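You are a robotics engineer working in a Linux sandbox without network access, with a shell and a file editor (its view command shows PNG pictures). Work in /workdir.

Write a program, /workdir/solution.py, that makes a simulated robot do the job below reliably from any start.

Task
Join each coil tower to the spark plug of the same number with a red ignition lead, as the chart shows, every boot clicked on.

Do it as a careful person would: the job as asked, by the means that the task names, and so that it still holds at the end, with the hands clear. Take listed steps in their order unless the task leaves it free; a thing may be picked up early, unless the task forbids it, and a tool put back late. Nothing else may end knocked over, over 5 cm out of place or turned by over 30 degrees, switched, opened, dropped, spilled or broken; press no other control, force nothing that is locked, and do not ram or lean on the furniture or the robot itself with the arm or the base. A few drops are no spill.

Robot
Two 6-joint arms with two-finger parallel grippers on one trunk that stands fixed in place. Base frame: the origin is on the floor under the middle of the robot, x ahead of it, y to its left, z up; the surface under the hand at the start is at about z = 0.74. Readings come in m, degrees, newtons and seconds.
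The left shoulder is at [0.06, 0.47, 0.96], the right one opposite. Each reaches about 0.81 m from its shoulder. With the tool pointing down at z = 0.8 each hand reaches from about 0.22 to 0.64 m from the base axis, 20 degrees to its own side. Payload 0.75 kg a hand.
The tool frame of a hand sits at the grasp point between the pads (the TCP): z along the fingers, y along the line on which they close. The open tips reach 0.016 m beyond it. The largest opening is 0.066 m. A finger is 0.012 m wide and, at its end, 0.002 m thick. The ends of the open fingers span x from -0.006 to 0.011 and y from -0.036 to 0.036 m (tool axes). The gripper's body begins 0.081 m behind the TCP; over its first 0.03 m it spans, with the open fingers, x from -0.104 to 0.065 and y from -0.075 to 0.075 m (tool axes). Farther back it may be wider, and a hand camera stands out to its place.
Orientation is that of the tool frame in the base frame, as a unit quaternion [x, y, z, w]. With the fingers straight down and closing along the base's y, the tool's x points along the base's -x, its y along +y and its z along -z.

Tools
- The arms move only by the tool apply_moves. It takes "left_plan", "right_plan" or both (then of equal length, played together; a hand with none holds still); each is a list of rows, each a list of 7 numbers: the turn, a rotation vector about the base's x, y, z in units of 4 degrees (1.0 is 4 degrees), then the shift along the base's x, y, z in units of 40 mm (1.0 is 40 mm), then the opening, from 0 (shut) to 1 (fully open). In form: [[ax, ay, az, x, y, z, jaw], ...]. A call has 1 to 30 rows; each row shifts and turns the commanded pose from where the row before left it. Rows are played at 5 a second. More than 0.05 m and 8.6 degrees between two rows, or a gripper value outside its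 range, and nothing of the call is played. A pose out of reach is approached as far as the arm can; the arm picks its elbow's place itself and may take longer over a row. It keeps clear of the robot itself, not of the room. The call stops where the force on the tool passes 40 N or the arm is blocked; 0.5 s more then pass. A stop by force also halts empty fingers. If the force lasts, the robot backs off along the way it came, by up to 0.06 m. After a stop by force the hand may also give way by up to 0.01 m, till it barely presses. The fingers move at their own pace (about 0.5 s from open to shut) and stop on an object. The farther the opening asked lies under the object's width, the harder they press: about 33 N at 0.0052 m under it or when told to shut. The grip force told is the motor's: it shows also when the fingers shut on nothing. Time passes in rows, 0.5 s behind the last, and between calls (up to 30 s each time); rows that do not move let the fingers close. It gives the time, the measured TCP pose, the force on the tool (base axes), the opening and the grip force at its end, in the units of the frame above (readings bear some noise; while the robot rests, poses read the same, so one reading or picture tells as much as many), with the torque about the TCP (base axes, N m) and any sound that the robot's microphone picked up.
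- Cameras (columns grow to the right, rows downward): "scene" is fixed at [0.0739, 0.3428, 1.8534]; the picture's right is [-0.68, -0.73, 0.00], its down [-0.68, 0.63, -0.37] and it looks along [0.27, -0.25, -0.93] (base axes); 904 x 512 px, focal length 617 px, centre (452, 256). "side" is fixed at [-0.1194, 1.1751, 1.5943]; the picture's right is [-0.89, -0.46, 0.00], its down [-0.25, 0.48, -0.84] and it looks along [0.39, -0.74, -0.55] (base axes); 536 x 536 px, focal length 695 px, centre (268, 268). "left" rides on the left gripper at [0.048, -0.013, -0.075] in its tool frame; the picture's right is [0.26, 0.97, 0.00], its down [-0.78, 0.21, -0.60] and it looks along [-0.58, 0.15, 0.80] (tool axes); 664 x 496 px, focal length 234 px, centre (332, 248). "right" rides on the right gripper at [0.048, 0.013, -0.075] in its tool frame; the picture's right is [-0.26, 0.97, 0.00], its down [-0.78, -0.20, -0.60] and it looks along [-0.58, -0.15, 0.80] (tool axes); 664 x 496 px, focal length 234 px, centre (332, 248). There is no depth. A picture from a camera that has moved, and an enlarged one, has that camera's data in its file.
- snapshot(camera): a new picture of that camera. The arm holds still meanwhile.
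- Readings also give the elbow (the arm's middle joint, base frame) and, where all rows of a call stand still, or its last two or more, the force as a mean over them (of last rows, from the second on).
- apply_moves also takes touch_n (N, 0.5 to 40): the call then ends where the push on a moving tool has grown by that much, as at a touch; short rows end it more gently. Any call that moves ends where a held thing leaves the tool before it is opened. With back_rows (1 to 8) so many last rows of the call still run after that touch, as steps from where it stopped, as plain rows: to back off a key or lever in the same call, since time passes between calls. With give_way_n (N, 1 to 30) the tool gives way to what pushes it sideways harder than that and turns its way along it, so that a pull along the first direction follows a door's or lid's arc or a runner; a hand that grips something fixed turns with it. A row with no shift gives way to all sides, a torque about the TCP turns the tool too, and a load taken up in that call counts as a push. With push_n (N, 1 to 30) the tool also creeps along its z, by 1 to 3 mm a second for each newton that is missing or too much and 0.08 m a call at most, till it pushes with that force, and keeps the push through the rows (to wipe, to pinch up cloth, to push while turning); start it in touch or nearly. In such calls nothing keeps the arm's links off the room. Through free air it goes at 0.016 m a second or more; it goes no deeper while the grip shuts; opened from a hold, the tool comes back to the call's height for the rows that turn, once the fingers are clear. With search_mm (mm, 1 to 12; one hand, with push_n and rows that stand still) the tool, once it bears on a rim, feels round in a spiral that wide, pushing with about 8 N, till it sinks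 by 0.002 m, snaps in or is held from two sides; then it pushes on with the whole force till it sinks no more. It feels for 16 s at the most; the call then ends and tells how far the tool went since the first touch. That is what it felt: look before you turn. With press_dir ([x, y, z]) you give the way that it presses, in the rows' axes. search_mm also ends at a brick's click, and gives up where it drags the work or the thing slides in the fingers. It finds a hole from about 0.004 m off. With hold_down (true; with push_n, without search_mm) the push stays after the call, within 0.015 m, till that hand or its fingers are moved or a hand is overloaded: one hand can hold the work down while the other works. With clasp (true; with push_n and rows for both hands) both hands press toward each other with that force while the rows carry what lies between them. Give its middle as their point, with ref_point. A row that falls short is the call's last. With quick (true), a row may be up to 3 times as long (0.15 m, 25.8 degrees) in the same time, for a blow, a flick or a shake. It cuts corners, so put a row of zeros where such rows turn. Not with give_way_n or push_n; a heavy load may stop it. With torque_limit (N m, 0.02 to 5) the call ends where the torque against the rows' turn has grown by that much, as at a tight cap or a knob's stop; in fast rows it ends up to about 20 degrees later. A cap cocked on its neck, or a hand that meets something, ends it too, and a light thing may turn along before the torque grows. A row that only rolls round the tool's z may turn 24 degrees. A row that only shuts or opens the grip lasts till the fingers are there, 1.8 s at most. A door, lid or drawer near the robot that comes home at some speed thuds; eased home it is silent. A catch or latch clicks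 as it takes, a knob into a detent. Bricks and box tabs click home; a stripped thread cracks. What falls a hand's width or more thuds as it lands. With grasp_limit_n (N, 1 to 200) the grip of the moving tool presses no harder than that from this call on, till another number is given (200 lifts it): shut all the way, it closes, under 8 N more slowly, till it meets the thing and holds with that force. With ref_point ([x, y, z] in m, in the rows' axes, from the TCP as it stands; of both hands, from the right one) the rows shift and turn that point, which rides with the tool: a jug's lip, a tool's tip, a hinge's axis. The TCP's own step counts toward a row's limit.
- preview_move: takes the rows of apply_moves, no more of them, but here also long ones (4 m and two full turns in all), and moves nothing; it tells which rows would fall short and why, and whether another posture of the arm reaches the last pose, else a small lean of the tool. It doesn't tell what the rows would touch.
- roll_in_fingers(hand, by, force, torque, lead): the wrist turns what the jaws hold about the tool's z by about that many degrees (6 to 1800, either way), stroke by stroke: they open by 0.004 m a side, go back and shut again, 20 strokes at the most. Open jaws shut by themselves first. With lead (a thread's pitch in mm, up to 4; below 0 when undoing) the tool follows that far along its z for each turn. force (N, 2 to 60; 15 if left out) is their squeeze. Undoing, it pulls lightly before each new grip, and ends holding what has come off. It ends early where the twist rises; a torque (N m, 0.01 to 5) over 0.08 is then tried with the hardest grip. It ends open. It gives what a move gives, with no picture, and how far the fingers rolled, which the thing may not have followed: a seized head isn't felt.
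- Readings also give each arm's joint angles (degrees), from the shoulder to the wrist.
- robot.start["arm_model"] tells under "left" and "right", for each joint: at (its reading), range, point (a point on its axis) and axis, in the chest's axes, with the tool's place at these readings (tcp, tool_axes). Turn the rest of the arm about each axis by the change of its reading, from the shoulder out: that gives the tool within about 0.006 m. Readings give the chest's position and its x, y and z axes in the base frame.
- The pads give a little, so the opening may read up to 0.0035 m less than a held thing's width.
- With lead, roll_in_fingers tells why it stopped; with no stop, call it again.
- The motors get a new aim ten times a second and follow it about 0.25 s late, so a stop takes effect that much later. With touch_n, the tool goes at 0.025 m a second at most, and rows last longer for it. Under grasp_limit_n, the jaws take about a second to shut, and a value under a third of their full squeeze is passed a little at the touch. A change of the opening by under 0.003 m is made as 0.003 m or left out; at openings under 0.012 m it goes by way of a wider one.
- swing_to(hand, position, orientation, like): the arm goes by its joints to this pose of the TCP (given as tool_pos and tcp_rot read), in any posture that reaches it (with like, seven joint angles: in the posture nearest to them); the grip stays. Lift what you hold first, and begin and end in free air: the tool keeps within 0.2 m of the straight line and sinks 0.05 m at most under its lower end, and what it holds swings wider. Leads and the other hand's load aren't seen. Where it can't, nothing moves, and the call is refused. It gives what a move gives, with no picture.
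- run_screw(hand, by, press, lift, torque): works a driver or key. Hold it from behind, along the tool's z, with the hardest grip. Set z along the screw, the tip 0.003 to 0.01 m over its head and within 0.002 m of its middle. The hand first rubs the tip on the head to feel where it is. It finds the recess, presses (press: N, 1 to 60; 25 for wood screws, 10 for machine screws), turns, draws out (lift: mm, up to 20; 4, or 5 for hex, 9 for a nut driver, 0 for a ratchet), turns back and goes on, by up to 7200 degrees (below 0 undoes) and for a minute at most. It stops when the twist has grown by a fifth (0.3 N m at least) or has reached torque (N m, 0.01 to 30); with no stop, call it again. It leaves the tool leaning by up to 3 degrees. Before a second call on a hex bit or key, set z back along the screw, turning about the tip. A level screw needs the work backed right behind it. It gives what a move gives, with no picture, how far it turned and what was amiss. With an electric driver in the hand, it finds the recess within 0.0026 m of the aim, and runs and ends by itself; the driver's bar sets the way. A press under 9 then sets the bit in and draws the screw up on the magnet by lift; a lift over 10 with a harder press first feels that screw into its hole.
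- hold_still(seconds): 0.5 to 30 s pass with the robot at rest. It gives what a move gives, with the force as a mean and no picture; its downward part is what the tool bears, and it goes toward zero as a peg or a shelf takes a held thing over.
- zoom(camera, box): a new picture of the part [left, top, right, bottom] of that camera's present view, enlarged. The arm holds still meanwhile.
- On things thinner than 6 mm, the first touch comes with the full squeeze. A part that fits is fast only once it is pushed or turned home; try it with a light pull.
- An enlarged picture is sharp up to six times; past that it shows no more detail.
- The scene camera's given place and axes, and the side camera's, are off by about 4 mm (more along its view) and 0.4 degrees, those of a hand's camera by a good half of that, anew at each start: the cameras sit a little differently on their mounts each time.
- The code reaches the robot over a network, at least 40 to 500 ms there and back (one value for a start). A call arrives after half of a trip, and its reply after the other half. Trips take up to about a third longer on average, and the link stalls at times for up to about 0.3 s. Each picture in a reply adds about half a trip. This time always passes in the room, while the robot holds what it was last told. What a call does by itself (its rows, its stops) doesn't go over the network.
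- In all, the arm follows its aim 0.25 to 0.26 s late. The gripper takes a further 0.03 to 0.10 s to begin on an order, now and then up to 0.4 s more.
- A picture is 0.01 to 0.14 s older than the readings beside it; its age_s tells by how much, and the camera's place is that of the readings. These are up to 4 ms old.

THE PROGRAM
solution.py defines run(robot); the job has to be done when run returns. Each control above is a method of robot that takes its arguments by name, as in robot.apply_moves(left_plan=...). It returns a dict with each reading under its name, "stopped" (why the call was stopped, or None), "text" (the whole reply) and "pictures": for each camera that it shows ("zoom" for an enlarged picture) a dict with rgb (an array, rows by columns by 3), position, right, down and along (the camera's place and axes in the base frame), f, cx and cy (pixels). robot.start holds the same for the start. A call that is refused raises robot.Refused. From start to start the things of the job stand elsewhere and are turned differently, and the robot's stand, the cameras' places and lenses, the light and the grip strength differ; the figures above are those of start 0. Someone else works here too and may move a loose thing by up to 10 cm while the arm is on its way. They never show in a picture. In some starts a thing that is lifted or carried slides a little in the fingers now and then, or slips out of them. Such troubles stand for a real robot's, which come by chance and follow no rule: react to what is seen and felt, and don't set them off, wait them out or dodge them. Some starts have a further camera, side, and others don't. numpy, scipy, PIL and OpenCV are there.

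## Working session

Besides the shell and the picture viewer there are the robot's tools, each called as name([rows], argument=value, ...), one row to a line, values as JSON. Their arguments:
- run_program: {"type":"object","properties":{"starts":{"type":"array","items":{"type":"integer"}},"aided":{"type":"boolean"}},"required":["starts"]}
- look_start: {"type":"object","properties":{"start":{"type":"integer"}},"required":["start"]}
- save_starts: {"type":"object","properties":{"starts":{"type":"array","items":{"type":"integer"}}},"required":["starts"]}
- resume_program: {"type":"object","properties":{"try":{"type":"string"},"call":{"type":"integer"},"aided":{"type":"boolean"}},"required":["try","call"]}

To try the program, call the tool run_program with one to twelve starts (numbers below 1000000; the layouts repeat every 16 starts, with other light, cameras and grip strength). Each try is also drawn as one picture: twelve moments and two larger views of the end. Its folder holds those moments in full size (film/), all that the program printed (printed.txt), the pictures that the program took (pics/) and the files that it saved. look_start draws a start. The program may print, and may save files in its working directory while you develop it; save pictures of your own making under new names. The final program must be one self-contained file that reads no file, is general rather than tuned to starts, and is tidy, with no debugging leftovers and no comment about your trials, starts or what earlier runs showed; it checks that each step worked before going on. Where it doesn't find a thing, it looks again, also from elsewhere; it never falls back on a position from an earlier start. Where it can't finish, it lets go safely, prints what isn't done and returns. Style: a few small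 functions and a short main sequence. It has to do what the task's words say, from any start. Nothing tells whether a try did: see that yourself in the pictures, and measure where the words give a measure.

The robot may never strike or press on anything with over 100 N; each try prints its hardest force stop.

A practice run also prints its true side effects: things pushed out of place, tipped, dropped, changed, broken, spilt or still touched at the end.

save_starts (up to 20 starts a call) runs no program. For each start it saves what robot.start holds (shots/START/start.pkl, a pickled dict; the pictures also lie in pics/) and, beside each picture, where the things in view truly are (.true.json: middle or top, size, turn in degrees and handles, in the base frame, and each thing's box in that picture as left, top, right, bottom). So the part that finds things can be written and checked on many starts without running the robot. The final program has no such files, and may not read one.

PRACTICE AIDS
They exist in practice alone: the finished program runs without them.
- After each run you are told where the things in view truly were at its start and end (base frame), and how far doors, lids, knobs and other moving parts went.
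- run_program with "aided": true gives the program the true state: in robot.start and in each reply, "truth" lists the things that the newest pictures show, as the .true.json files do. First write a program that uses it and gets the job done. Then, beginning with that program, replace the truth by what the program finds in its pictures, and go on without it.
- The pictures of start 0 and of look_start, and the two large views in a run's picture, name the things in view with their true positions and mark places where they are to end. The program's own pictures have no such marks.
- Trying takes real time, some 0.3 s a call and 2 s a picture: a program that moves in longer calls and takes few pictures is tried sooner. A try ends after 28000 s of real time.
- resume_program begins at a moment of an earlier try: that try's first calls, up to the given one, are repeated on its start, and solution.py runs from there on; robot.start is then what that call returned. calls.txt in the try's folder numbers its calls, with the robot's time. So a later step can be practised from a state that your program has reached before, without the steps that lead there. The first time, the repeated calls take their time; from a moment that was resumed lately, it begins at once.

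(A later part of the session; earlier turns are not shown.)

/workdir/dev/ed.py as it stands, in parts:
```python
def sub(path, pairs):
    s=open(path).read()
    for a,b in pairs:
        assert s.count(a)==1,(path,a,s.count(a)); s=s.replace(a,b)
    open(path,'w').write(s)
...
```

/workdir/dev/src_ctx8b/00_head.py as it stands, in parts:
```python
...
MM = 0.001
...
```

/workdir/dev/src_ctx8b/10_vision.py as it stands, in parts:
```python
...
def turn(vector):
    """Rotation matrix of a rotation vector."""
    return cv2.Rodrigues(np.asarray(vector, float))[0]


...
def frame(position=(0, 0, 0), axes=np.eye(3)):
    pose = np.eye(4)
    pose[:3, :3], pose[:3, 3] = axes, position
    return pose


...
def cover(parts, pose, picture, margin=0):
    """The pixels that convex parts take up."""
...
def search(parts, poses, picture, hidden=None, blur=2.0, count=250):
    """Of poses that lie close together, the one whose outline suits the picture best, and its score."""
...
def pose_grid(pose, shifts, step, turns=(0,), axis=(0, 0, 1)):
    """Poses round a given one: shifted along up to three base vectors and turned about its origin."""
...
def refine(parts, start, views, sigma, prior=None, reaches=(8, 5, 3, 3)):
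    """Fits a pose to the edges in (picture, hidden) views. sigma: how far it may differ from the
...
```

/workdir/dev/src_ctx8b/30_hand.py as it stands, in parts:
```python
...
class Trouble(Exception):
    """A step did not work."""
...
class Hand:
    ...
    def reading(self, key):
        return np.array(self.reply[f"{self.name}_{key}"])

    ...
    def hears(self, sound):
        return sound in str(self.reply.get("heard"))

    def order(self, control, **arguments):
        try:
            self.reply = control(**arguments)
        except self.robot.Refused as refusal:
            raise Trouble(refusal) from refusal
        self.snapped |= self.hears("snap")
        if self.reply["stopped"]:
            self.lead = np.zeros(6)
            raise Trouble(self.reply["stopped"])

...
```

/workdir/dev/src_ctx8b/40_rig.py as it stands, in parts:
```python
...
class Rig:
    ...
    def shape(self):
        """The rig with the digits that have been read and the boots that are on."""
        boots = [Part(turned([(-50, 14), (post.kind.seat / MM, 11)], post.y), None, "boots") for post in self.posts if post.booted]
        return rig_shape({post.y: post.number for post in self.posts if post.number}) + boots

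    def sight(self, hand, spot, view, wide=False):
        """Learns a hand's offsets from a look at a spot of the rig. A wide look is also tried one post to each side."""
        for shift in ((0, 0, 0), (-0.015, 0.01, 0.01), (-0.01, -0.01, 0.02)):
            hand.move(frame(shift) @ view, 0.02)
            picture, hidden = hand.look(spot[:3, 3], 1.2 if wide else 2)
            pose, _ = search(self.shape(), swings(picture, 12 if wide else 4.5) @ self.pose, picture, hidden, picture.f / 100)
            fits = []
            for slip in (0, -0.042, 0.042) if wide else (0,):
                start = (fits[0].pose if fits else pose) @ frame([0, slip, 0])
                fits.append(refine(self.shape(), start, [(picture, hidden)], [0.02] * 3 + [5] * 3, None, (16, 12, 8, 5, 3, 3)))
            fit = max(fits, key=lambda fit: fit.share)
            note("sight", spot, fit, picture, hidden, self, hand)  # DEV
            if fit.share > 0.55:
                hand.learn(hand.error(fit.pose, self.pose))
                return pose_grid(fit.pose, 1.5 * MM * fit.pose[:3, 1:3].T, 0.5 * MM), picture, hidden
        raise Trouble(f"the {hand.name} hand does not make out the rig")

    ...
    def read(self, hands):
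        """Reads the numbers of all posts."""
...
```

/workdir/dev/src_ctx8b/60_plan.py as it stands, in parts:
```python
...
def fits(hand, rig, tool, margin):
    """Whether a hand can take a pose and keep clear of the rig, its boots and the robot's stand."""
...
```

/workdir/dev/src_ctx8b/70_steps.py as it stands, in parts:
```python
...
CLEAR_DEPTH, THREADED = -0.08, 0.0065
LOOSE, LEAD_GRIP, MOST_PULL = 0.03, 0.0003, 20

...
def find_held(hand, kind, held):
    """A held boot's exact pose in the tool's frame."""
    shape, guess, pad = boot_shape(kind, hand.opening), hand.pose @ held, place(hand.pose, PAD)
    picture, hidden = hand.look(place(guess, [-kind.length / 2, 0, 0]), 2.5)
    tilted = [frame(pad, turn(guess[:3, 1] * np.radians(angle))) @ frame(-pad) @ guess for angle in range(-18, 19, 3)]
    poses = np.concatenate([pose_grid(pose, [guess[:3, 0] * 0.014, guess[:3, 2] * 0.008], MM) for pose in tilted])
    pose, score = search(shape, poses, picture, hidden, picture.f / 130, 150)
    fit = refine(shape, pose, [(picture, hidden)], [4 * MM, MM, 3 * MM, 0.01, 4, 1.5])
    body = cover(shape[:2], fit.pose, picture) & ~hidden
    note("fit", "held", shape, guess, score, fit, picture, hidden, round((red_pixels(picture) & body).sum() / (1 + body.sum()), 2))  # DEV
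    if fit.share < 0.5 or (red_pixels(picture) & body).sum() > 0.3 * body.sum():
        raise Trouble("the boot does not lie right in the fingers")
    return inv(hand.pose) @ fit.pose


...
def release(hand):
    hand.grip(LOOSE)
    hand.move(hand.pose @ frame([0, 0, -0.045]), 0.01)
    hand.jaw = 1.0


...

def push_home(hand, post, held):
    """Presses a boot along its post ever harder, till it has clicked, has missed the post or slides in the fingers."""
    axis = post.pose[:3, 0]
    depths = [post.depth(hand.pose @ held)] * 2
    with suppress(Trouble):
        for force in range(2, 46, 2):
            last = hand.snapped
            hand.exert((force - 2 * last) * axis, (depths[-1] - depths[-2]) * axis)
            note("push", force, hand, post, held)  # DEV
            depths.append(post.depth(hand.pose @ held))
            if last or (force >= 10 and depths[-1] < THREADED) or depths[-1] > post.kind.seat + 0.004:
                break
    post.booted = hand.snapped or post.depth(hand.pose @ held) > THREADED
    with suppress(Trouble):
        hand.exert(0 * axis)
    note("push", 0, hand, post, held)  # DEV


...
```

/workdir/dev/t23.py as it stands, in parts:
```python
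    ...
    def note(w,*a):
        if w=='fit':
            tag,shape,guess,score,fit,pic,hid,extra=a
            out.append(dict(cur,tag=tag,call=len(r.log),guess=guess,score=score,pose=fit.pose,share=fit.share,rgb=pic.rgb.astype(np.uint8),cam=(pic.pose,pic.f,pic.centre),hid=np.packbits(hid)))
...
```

```bash
cd /workdir && python3 - <<'E'
exec(open('dev/ed.py').read())
sub('src/70_steps.py',[
('''    tilted = [frame(pad, turn(guess[:3, 1] * np.radians(angle))) @ frame(-pad) @ guess for angle in range(-18, 19, 3)]
    poses = np.concatenate([pose_grid(pose, [guess[:3, 0] * 0.014, guess[:3, 2] * 0.008], MM) for pose in tilted])
    pose, score = search(shape, poses, picture, hidden, picture.f / 130, 150)
    fit = refine(shape, pose, [(picture, hidden)], [4 * MM, MM, 3 * MM, 0.01, 4, 1.5])
    body = cover(shape[:2], fit.pose, picture) & ~hidden
    note("fit", "held", shape, guess, score, fit,''',
'''    fits = []
    for angle in range(-18, 19, 6):
        tilted = frame(pad, turn(guess[:3, 1] * np.radians(angle))) @ frame(-pad) @ guess
        poses = pose_grid(tilted, [guess[:3, 0] * 0.014, guess[:3, 2] * 0.008], MM)
        pose, _ = search(shape, poses, picture, hidden, picture.f / 130, 150)
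        fits.append(refine(shape, pose, [(picture, hidden)], [4 * MM, MM, 3 * MM, 0.01, 4, 1.5]))
    fit = max(fits, key=lambda fit: fit.share)
    body = cover(shape[:2], fit.pose, picture) & ~hidden
    note("fit", "held", shape, guess, 0, fit,'''),
('if fit.share < 0.5 or (red_pixels','if fit.share < 0.45 or (red_pixels'),
('''        for force in range(2, 46, 2):
''','''        for force in np.minimum(np.arange(2, 62, 2), MOST_PUSH):
'''),
('''                break
    post.booted = hand.snapped''','''                break
            if force > 16 and -hand.reading("force") @ axis < 10:  # the robot has given way
                hand.lead = np.zeros(6)
    post.booted = hand.snapped'''),
('LOOSE, LEAD_GRIP, MOST_PULL = 0.03, 0.0003, 20','LOOSE, LEAD_GRIP = 0.03, 0.0003\nMOST_PUSH, MOST_PULL = 44, 20'),
('''    push_home(hand, post, held)
    release(hand)
''','''    if hand.opening < LEAD_GRIP:
        post.booted = False
        raise Trouble(f"there is no boot on {post}")
    push_home(hand, post, held)
    release(hand)
'''),
])
sub('src/30_hand.py',[('''self.snapped |= self.hears("snap")''','''self.snapped = self.hears("snap") or (self.snapped and not self.hears("pop"))''')])
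E
grep -n "def fits\|fits = \|fits(" src/*.py | cut -c1-140
```

```text
src/40_rig.py:87:            fits = []
src/60_plan.py:33:def fits(hand, rig, tool, margin):
src/60_plan.py:89:        if fits(grasp.hand, rig, grasp.tool, 0.006) and fits(grasp.hand, rig, hover_pose(grasp.tool), 0.003):
src/60_plan.py:121:        tool = next((tool for tool in tools if fits(giver, rig, tool, 0.015)), None)
src/60_plan.py:122:        if tool is not None and fits(taker, rig, pose @ inv(usual_hold(kind)), 0.025):
src/70_steps.py:39:    fits = []
src/70_steps.py:69:        tool = exact if fits(hand, rig, exact, 0) else frame(exact[:3, 3], tool[:3, :3])
src/70_steps.py:70:        if not fits(hand, rig, tool, 0):
src/70_steps.py:103:    if anchored or grasp.back or not all(fits(hand, rig, pose, 0) for pose in route):
```

```bash
cd /workdir && sed -i -E 's/\bfits\((hand|grasp\.hand|giver|taker),/can_take(\1,/g' src/60_plan.py src/70_steps.py && grep -n "can_take\|fits(" src/*.py | cut -c1-150 && ./mk.sh && python3 -m pyflakes solution.py 2>&1 | head; ./mk.sh full
```

```text
src/60_plan.py:33:def can_take(hand, rig, tool, margin):
src/60_plan.py:89:        if can_take(grasp.hand, rig, grasp.tool, 0.006) and can_take(grasp.hand, rig, hover_pose(grasp.tool), 0.003):
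src/60_plan.py:121:        tool = next((tool for tool in tools if can_take(giver, rig, tool, 0.015)), None)
src/60_plan.py:122:        if tool is not None and can_take(taker, rig, pose @ inv(usual_hold(kind)), 0.025):
src/70_steps.py:69:        tool = exact if can_take(hand, rig, exact, 0) else frame(exact[:3, 3], tool[:3, :3])
src/70_steps.py:70:        if not can_take(hand, rig, tool, 0):
src/70_steps.py:103:    if anchored or grasp.back or not all(can_take(hand, rig, pose, 0) for pose in route):
1326 solution.py
python3.13: No module named pyflakes
1446 solution.py
```

run_program(starts=[108,109,110,111,112,115,117,118,119,123])

```text
start 108: the program ran to its end; ended at 661 s after 419 calls; force stops 0; side effects: none; picture: runs/033_start108/film.png
truly, at the start (base frame, m): red ignition lead middle [0.45, 0.439, 0.744]; grey coil boot middle [0.594, 0.474, 0.75], turned -89.0 degrees; black plug boot middle [0.594, 0.409, 0.749], turned -89.0 degrees; red ignition lead middle [0.384, 0.307, 0.744]; grey coil boot middle [0.537, 0.331, 0.75], turned -92.0 degrees; black plug boot middle [0.518, 0.269, 0.749], turned -90.0 degrees; red ignition lead middle [0.315, -0.211, 0.744]; grey coil boot middle [0.466, -0.229, 0.75], turned -109.0 degrees; black plug boot middle [0.437, -0.287, 0.749], turned -109.0 degrees; red ignition lead middle [0.415, -0.358, 0.744]; grey coil boot middle [0.561, -0.316, 0.75], turned -85.0 degrees; black plug boot middle [0.558, -0.381, 0.749], turned -85.0 degrees
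truly, at the end (base frame, m): red ignition lead middle [0.394, 0.037, 0.781]; grey coil boot middle [0.507, 0.144, 0.79], turned -88.0 degrees; black plug boot middle [0.51, -0.015, 0.79], turned -91.0 degrees; red ignition lead middle [0.395, -0.041, 0.785]; grey coil boot middle [0.507, 0.064, 0.79], turned -88.0 degrees; black plug boot middle [0.51, -0.059, 0.79], turned -92.0 degrees; red ignition lead middle [0.374, -0.006, 0.76]; grey coil boot middle [0.507, 0.105, 0.79], turned -89.0 degrees; black plug boot middle [0.51, -0.105, 0.79], turned -91.0 degrees; red ignition lead middle [0.392, 0.016, 0.768]; grey coil boot middle [0.507, 0.185, 0.79], turned -89.0 degrees; black plug boot middle [0.51, -0.149, 0.79], turned -92.0 degrees
views 10 snaps 8 | All four leads are clicked on.
snap at 18 24 24 24 18 34 18 24 | held by tail 0

start 109: the program ran to its end; ended at 680 s after 402 calls; force stops 0; side effects: none; picture: runs/033_start109/film.png
truly, at the start (base frame, m): red ignition lead middle [0.472, 0.362, 0.746]; grey coil boot middle [0.608, 0.425, 0.75], turned -78.0 degrees; black plug boot middle [0.618, 0.358, 0.749], turned -79.0 degrees; red ignition lead middle [0.391, 0.285, 0.744]; grey coil boot middle [0.536, 0.288, 0.75], turned -101.0 degrees; black plug boot middle [0.532, 0.252, 0.749], turned -93.0 degrees; red ignition lead middle [0.311, -0.366, 0.744]; grey coil boot middle [0.421, -0.262, 0.75], turned -58.0 degrees; black plug boot middle [0.448, -0.32, 0.749], turned -58.0 degrees; red ignition lead middle [0.391, -0.353, 0.751]; grey coil boot middle [0.543, -0.377, 0.75], turned -117.0 degrees; black plug boot middle [0.507, -0.43, 0.749], turned -117.0 degrees
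truly, at the end (base frame, m): red ignition lead middle [0.392, 0.004, 0.778]; grey coil boot middle [0.507, 0.095, 0.79], turned -89.0 degrees; black plug boot middle [0.51, -0.064, 0.79], turned -92.0 degrees; red ignition lead middle [0.392, -0.034, 0.768]; grey coil boot middle [0.507, 0.134, 0.79], turned -88.0 degrees; black plug boot middle [0.51, -0.2, 0.79], turned -92.0 degrees; red ignition lead middle [0.374, -0.049, 0.76]; grey coil boot middle [0.507, 0.055, 0.79], turned -89.0 degrees; black plug boot middle [0.51, -0.155, 0.79], turned -91.0 degrees; red ignition lead middle [0.391, -0.019, 0.779]; grey coil boot middle [0.507, 0.015, 0.79], turned -89.0 degrees; black plug boot middle [0.51, -0.109, 0.79], turned -92.0 degrees
views 9 snaps 8 | All four leads are clicked on.
snap at 16 26 22 26 24 36 26 30 | held by tail 0

start 110: the program ran to its end; ended at 655 s after 416 calls; force stops 2, the hardest at 40 N; side effects: none; picture: runs/033_start110/film.png
truly, at the start (base frame, m): red ignition lead middle [0.498, 0.435, 0.744]; grey coil boot middle [0.649, 0.451, 0.75], turned -96.0 degrees; black plug boot middle [0.635, 0.388, 0.749], turned -96.0 degrees; red ignition lead middle [0.341, 0.188, 0.744]; grey coil boot middle [0.487, 0.227, 0.75], turned -87.0 degrees; black plug boot middle [0.482, 0.162, 0.749], turned -87.0 degrees; red ignition lead middle [0.326, -0.258, 0.751]; grey coil boot middle [0.461, -0.19, 0.75], turned -72.0 degrees; black plug boot middle [0.467, -0.245, 0.751], turned -75.0 degrees; red ignition lead middle [0.324, -0.28, 0.772]; grey coil boot middle [0.468, -0.304, 0.751], turned -134.0 degrees; black plug boot middle [0.431, -0.375, 0.754], turned -41.0 degrees
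truly, at the end (base frame, m): red ignition lead middle [0.391, 0.042, 0.778]; grey coil boot middle [0.507, 0.144, 0.79], turned -88.0 degrees; black plug boot middle [0.51, -0.014, 0.79], turned -92.0 degrees; red ignition lead middle [0.371, -0.025, 0.771]; grey coil boot middle [0.507, 0.065, 0.79], turned -90.0 degrees; black plug boot middle [0.51, -0.06, 0.79], turned -90.0 degrees; red ignition lead middle [0.376, -0.019, 0.774]; grey coil boot middle [0.507, 0.105, 0.79], turned -89.0 degrees; black plug boot middle [0.51, -0.105, 0.79], turned -91.0 degrees; red ignition lead middle [0.398, 0.002, 0.779]; grey coil boot middle [0.507, 0.185, 0.79], turned -89.0 degrees; black plug boot middle [0.51, -0.15, 0.79], turned -91.0 degrees
views 10 snaps 8 | STOP 76 stopped in row 2 (left hand): the force on the tool  | STOP 410 stopped in row 2 (left hand): the force on the tool | All four leads are clicked on.
snap at 28 16 18 26 24 22 18 28 | held by tail 0

start 111: the program ran to its end; ended at 363 s after 272 calls; force stops 0; side effects: none; picture: runs/033_start111/film.png
truly, at the start (base frame, m): red ignition lead middle [0.353, 0.311, 0.75]; grey coil boot middle [0.454, 0.409, 0.751], turned 144.0 degrees; black plug boot middle [0.473, 0.383, 0.749], turned 116.0 degrees; red ignition lead middle [0.349, 0.254, 0.746]; grey coil boot middle [0.462, 0.16, 0.75], turned -142.0 degrees; black plug boot middle [0.409, 0.117, 0.749], turned -144.0 degrees; red ignition lead middle [0.34, -0.178, 0.744]; grey coil boot middle [0.486, -0.136, 0.75], turned -86.0 degrees; black plug boot middle [0.483, -0.201, 0.749], turned -86.0 degrees; red ignition lead middle [0.345, -0.467, 0.744]; grey coil boot middle [0.453, -0.361, 0.75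], turned -57.0 degrees; black plug boot middle [0.481, -0.419, 0.749], turned -57.0 degrees
truly, at the end (base frame, m): red ignition lead middle [0.353, 0.244, 0.75]; grey coil boot middle [0.427, 0.369, 0.753], turned 156.0 degrees; black plug boot middle [0.444, 0.346, 0.75], turned 132.0 degrees; red ignition lead middle [0.341, 0.099, 0.752]; grey coil boot middle [0.51, 0.136, 0.751], turned -94.0 degrees; black plug boot middle [0.428, -0.045, 0.753], turned -127.0 degrees; red ignition lead middle [0.373, -0.051, 0.764]; grey coil boot middle [0.507, 0.054, 0.79], turned -88.0 degrees; black plug boot middle [0.51, -0.155, 0.79], turned -90.0 degrees; red ignition lead middle [0.345, -0.467, 0.744]; grey coil boot middle [0.453, -0.361, 0.75], turned -57.0 degrees; black plug boot middle [0.481, -0.419, 0.749], turned -57.0 degrees
views 16 snaps 2 | the boot lies out of the hand's way | the boot lies out of the hand's way | the boot lies out of the hand's way | the boot lies out of the hand's way | the boot lies out of the hand's way | HOIST tower 4 | the boot lies out of the hand's way | the boot lies out of the hand's way | the boot lies out of the hand's way | the boot is not where it was seen | the boot lies out of the hand's way | Not done: no boot is clicked onto tower 4, tower 1, tower 2,
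snap at 20 24 | held by tail 0

start 112: the program ran to its end; ended at 653 s after 433 calls; force stops 0; side effects: none; picture: runs/033_start112/film.png
truly, at the start (base frame, m): red ignition lead middle [0.447, 0.582, 0.746]; grey coil boot middle [0.584, 0.53, 0.751], turned 82.0 degrees; black plug boot middle [0.591, 0.567, 0.75], turned 73.0 degrees; red ignition lead middle [0.476, 0.415, 0.744]; grey coil boot middle [0.62, 0.372, 0.75], turned -119.0 degrees; black plug boot middle [0.585, 0.318, 0.749], turned -119.0 degrees; red ignition lead middle [0.316, -0.101, 0.746]; grey coil boot middle [0.472, -0.12, 0.75], turned -109.0 degrees; black plug boot middle [0.423, -0.202, 0.75], turned -118.0 degrees; red ignition lead middle [0.422, -0.192, 0.744]; grey coil boot middle [0.572, -0.174, 0.75], turned -96.0 degrees; black plug boot middle [0.559, -0.237, 0.749], turned -94.0 degrees
truly, at the end (base frame, m): red ignition lead middle [0.384, 0.111, 0.774]; grey coil boot middle [0.507, 0.195, 0.79], turned 92.0 degrees; black plug boot middle [0.51, 0.036, 0.79], turned 89.0 degrees; red ignition lead middle [0.368, 0.047, 0.764]; grey coil boot middle [0.507, 0.115, 0.79], turned -90.0 degrees; black plug boot middle [0.51, -0.01, 0.79], turned -90.0 degrees; red ignition lead middle [0.371, 0.049, 0.774]; grey coil boot middle [0.507, 0.155, 0.79], turned -89.0 degrees; black plug boot middle [0.51, -0.055, 0.79], turned -91.0 degrees; red ignition lead middle [0.39, 0.066, 0.782]; grey coil boot middle [0.507, 0.235, 0.79], turned -89.0 degrees; black plug boot middle [0.51, -0.1, 0.79], turned -91.0 degrees
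views 10 snaps 8 | All four leads are clicked on.
snap at 32 16 32 28 24 24 24 18 | held by tail 0

start 115: the program ran to its end; ended at 567 s after 382 calls; force stops 0; side effects: none; picture: runs/033_start115/film.png
truly, at the start (base frame, m): red ignition lead middle [0.408, 0.376, 0.744]; grey coil boot middle [0.559, 0.377, 0.75], turned -101.0 degrees; black plug boot middle [0.539, 0.316, 0.749], turned -101.0 degrees; red ignition lead middle [0.308, 0.171, 0.744]; grey coil boot middle [0.454, 0.212, 0.75], turned -86.0 degrees; black plug boot middle [0.45, 0.148, 0.749], turned -86.0 degrees; red ignition lead middle [0.303, -0.255, 0.744]; grey coil boot middle [0.404, -0.142, 0.75], turned -53.0 degrees; black plug boot middle [0.436, -0.198, 0.749], turned -53.0 degrees; red ignition lead middle [0.516, -0.362, 0.744]; grey coil boot middle [0.662, -0.402, 0.75], turned -117.0 degrees; black plug boot middle [0.626, -0.455, 0.749], turned -117.0 degrees
truly, at the end (base frame, m): red ignition lead middle [0.395, 0.008, 0.786]; grey coil boot middle [0.507, 0.094, 0.79], turned -88.0 degrees; black plug boot middle [0.51, -0.064, 0.79], turned -91.0 degrees; red ignition lead middle [0.392, -0.036, 0.769]; grey coil boot middle [0.507, 0.135, 0.79], turned -89.0 degrees; black plug boot middle [0.51, -0.2, 0.79], turned -92.0 degrees; red ignition lead middle [0.374, -0.052, 0.761]; grey coil boot middle [0.507, 0.054, 0.79], turned -88.0 degrees; black plug boot middle [0.51, -0.155, 0.79], turned -91.0 degrees; red ignition lead middle [0.385, -0.018, 0.775]; grey coil boot middle [0.507, 0.014, 0.79], turned -88.0 degrees; black plug boot middle [0.51, -0.11, 0.79], turned -91.0 degrees
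views 9 snaps 8 | All four leads are clicked on.
snap at 18 24 20 26 18 24 24 12 | held by tail 0

start 117: the program ran to its end; ended at 593 s after 420 calls; force stops 0; side effects: none; picture: runs/033_start117/film.png
truly, at the start (base frame, m): red ignition lead middle [0.413, 0.435, 0.744]; grey coil boot middle [0.564, 0.432, 0.75], turned -103.0 degrees; black plug boot middle [0.542, 0.371, 0.749], turned -103.0 degrees; red ignition lead middle [0.366, 0.206, 0.744]; grey coil boot middle [0.477, 0.309, 0.75], turned -59.0 degrees; black plug boot middle [0.503, 0.25, 0.749], turned -59.0 degrees; red ignition lead middle [0.416, -0.349, 0.744]; grey coil boot middle [0.56, -0.304, 0.75], turned -84.0 degrees; black plug boot middle [0.559, -0.369, 0.749], turned -84.0 degrees; red ignition lead middle [0.374, -0.503, 0.744]; grey coil boot middle [0.502, -0.423, 0.75], turned -69.0 degrees; black plug boot middle [0.517, -0.485, 0.749], turned -69.0 degrees
truly, at the end (base frame, m): red ignition lead middle [0.342, 0.002, 0.779]; grey coil boot middle [0.457, 0.095, 0.79], turned -89.0 degrees; black plug boot middle [0.46, -0.064, 0.79], turned -92.0 degrees; red ignition lead middle [0.342, -0.034, 0.765]; grey coil boot middle [0.457, 0.135, 0.79], turned -89.0 degrees; black plug boot middle [0.46, -0.199, 0.79], turned -92.0 degrees; red ignition lead middle [0.324, -0.061, 0.764]; grey coil boot middle [0.457, 0.054, 0.79], turned -88.0 degrees; black plug boot middle [0.46, -0.155, 0.79], turned -91.0 degrees; red ignition lead middle [0.33, -0.035, 0.787]; grey coil boot middle [0.457, 0.015, 0.791], turned -55.0 degrees; black plug boot middle [0.46, -0.11, 0.79], turned -91.0 degrees
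views 10 snaps 8 | All four leads are clicked on.
snap at 24 24 24 26 18 30 26 16 | held by tail 0

start 118: the program ran to its end; ended at 726 s after 557 calls; force stops 0; side effects: none; picture: runs/033_start118/film.png
truly, at the start (base frame, m): red ignition lead middle [0.325, 0.327, 0.746]; grey coil boot middle [0.464, 0.382, 0.75], turned -80.0 degrees; black plug boot middle [0.469, 0.325, 0.75], turned -78.0 degrees; red ignition lead middle [0.321, 0.257, 0.746]; grey coil boot middle [0.458, 0.196, 0.75], turned -125.0 degrees; black plug boot middle [0.421, 0.155, 0.749], turned -123.0 degrees; red ignition lead middle [0.335, -0.278, 0.744]; grey coil boot middle [0.485, -0.263, 0.75], turned -96.0 degrees; black plug boot middle [0.471, -0.326, 0.749], turned -96.0 degrees; red ignition lead middle [0.349, -0.5, 0.744]; grey coil boot middle [0.481, -0.426, 0.75], turned -72.0 degrees; black plug boot middle [0.493, -0.489, 0.749], turned -72.0 degrees
truly, at the end (base frame, m): red ignition lead middle [0.321, 0.0, 0.776]; grey coil boot middle [0.457, 0.095, 0.79], turned 90.0 degrees; black plug boot middle [0.46, -0.065, 0.79], turned -91.0 degrees; red ignition lead middle [0.341, -0.032, 0.784]; grey coil boot middle [0.457, 0.134, 0.79], turned -87.0 degrees; black plug boot middle [0.46, -0.199, 0.79], turned -92.0 degrees; red ignition lead middle [0.322, -0.052, 0.766]; grey coil boot middle [0.457, 0.054, 0.79], turned -88.0 degrees; black plug boot middle [0.46, -0.155, 0.79], turned -91.0 degrees; red ignition lead middle [0.329, -0.034, 0.801]; grey coil boot middle [0.457, 0.015, 0.79], turned -89.0 degrees; black plug boot middle [0.46, -0.109, 0.79], turned -92.0 degrees
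views 13 snaps 8 | STOP 487 stopped in row 2 (right hand): the arm was blocked; | PRESS_ON tower 2 | STOP 528 stopped in row 2 (left hand): the arm was blocked ( | PRESS_ON tower 2 | All four leads are clicked on.
snap at 24 28 20 26 20 26 30 20 | held by tail 2

start 119: the program ran to its end; ended at 2325 s after 1546 calls; force stops 0; side effects: none; picture: runs/033_start119/film.png
truly, at the start (base frame, m): red ignition lead middle [0.308, 0.353, 0.744]; grey coil boot middle [0.459, 0.372, 0.75], turned -95.0 degrees; black plug boot middle [0.446, 0.309, 0.749], turned -95.0 degrees; red ignition lead middle [0.433, 0.355, 0.749]; grey coil boot middle [0.574, 0.306, 0.75], turned -123.0 degrees; black plug boot middle [0.532, 0.257, 0.749], turned -123.0 degrees; red ignition lead middle [0.275, -0.19, 0.744]; grey coil boot middle [0.417, -0.244, 0.75], turned -123.0 degrees; black plug boot middle [0.375, -0.293, 0.749], turned -123.0 degrees; red ignition lead middle [0.404, -0.368, 0.744]; grey coil boot middle [0.536, -0.294, 0.75], turned -72.0 degrees; black plug boot middle [0.548, -0.357, 0.749], turned -72.0 degrees
truly, at the end (base frame, m): red ignition lead middle [0.323, -0.043, 0.778]; grey coil boot middle [0.457, 0.055, 0.79], turned -90.0 degrees; black plug boot middle [0.46, -0.155, 0.79], turned -91.0 degrees; red ignition lead middle [0.341, -0.033, 0.767]; grey coil boot middle [0.457, 0.134, 0.79], turned -87.0 degrees; black plug boot middle [0.46, -0.199, 0.79], turned -92.0 degrees; red ignition lead middle [0.353, 0.037, 0.787]; grey coil boot middle [0.457, 0.094, 0.79], turned -87.0 degrees; black plug boot middle [0.46, -0.065, 0.79], turned -91.0 degrees; red ignition lead middle [0.316, -0.055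, 0.775]; grey coil boot middle [0.457, 0.015, 0.789], turned -91.0 degrees; black plug boot middle [0.46, -0.11, 0.79], turned -90.0 degrees
views 49 snaps 13 | the grasp failed | the grasp failed | the grasp failed | TAKE_OFF plug 3 | the boot is not where it was seen | the boot is not where it was seen | the boot is not where it was seen | the grasp failed | STOP 1383 stopped in row 7 (right hand): the held thing left | stopped in row 7 (right hand): the held thing left the tool; | TAKE_OFF plug 2 | All four leads are clicked on.
snap at 30 28 26 32 40 26 28 26 26 22 26 24 20 | held by tail 0

start 123: the program ran to its end; ended at 1057 s after 727 calls; force stops 0; side effects: none; picture: runs/033_start123/film.png
truly, at the start (base frame, m): red ignition lead middle [0.426, 0.422, 0.744]; grey coil boot middle [0.577, 0.43, 0.75], turned -99.0 degrees; black plug boot middle [0.559, 0.368, 0.749], turned -99.0 degrees; red ignition lead middle [0.32, 0.297, 0.744]; grey coil boot middle [0.466, 0.257, 0.75], turned -117.0 degrees; black plug boot middle [0.43, 0.204, 0.749], turned -117.0 degrees; red ignition lead middle [0.321, -0.361, 0.748]; grey coil boot middle [0.416, -0.248, 0.751], turned -49.0 degrees; black plug boot middle [0.43, -0.271, 0.75], turned -40.0 degrees; red ignition lead middle [0.421, -0.333, 0.744]; grey coil boot middle [0.564, -0.278, 0.75], turned -81.0 degrees; black plug boot middle [0.562, -0.345, 0.749], turned -78.0 degrees
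truly, at the end (base frame, m): red ignition lead middle [0.391, -0.005, 0.783]; grey coil boot middle [0.507, 0.094, 0.79], turned -89.0 degrees; black plug boot middle [0.509, -0.064, 0.79], turned -92.0 degrees; red ignition lead middle [0.391, -0.037, 0.77]; grey coil boot middle [0.507, 0.134, 0.79], turned -88.0 degrees; black plug boot middle [0.51, -0.199, 0.79], turned -92.0 degrees; red ignition lead middle [0.373, -0.053, 0.762]; grey coil boot middle [0.507, 0.054, 0.79], turned -88.0 degrees; black plug boot middle [0.51, -0.155, 0.79], turned -90.0 degrees; red ignition lead middle [0.369, -0.065, 0.769]; grey coil boot middle [0.507, 0.015, 0.79], turned -90.0 degrees; black plug boot middle [0.51, -0.11, 0.79], turned -90.0 degrees
views 20 snaps 9 | TAKE_OFF plug 2 | the boot does not come off plug 2 | TAKE_OFF plug 2 | the boot does not lie right in the fingers | the boot does not lie right in the fingers | HOIST tower 2 | the boot does not lie right in the fingers | All four leads are clicked on.
snap at 34 28 20 28 28 22 26 20 26 | held by tail 0
```

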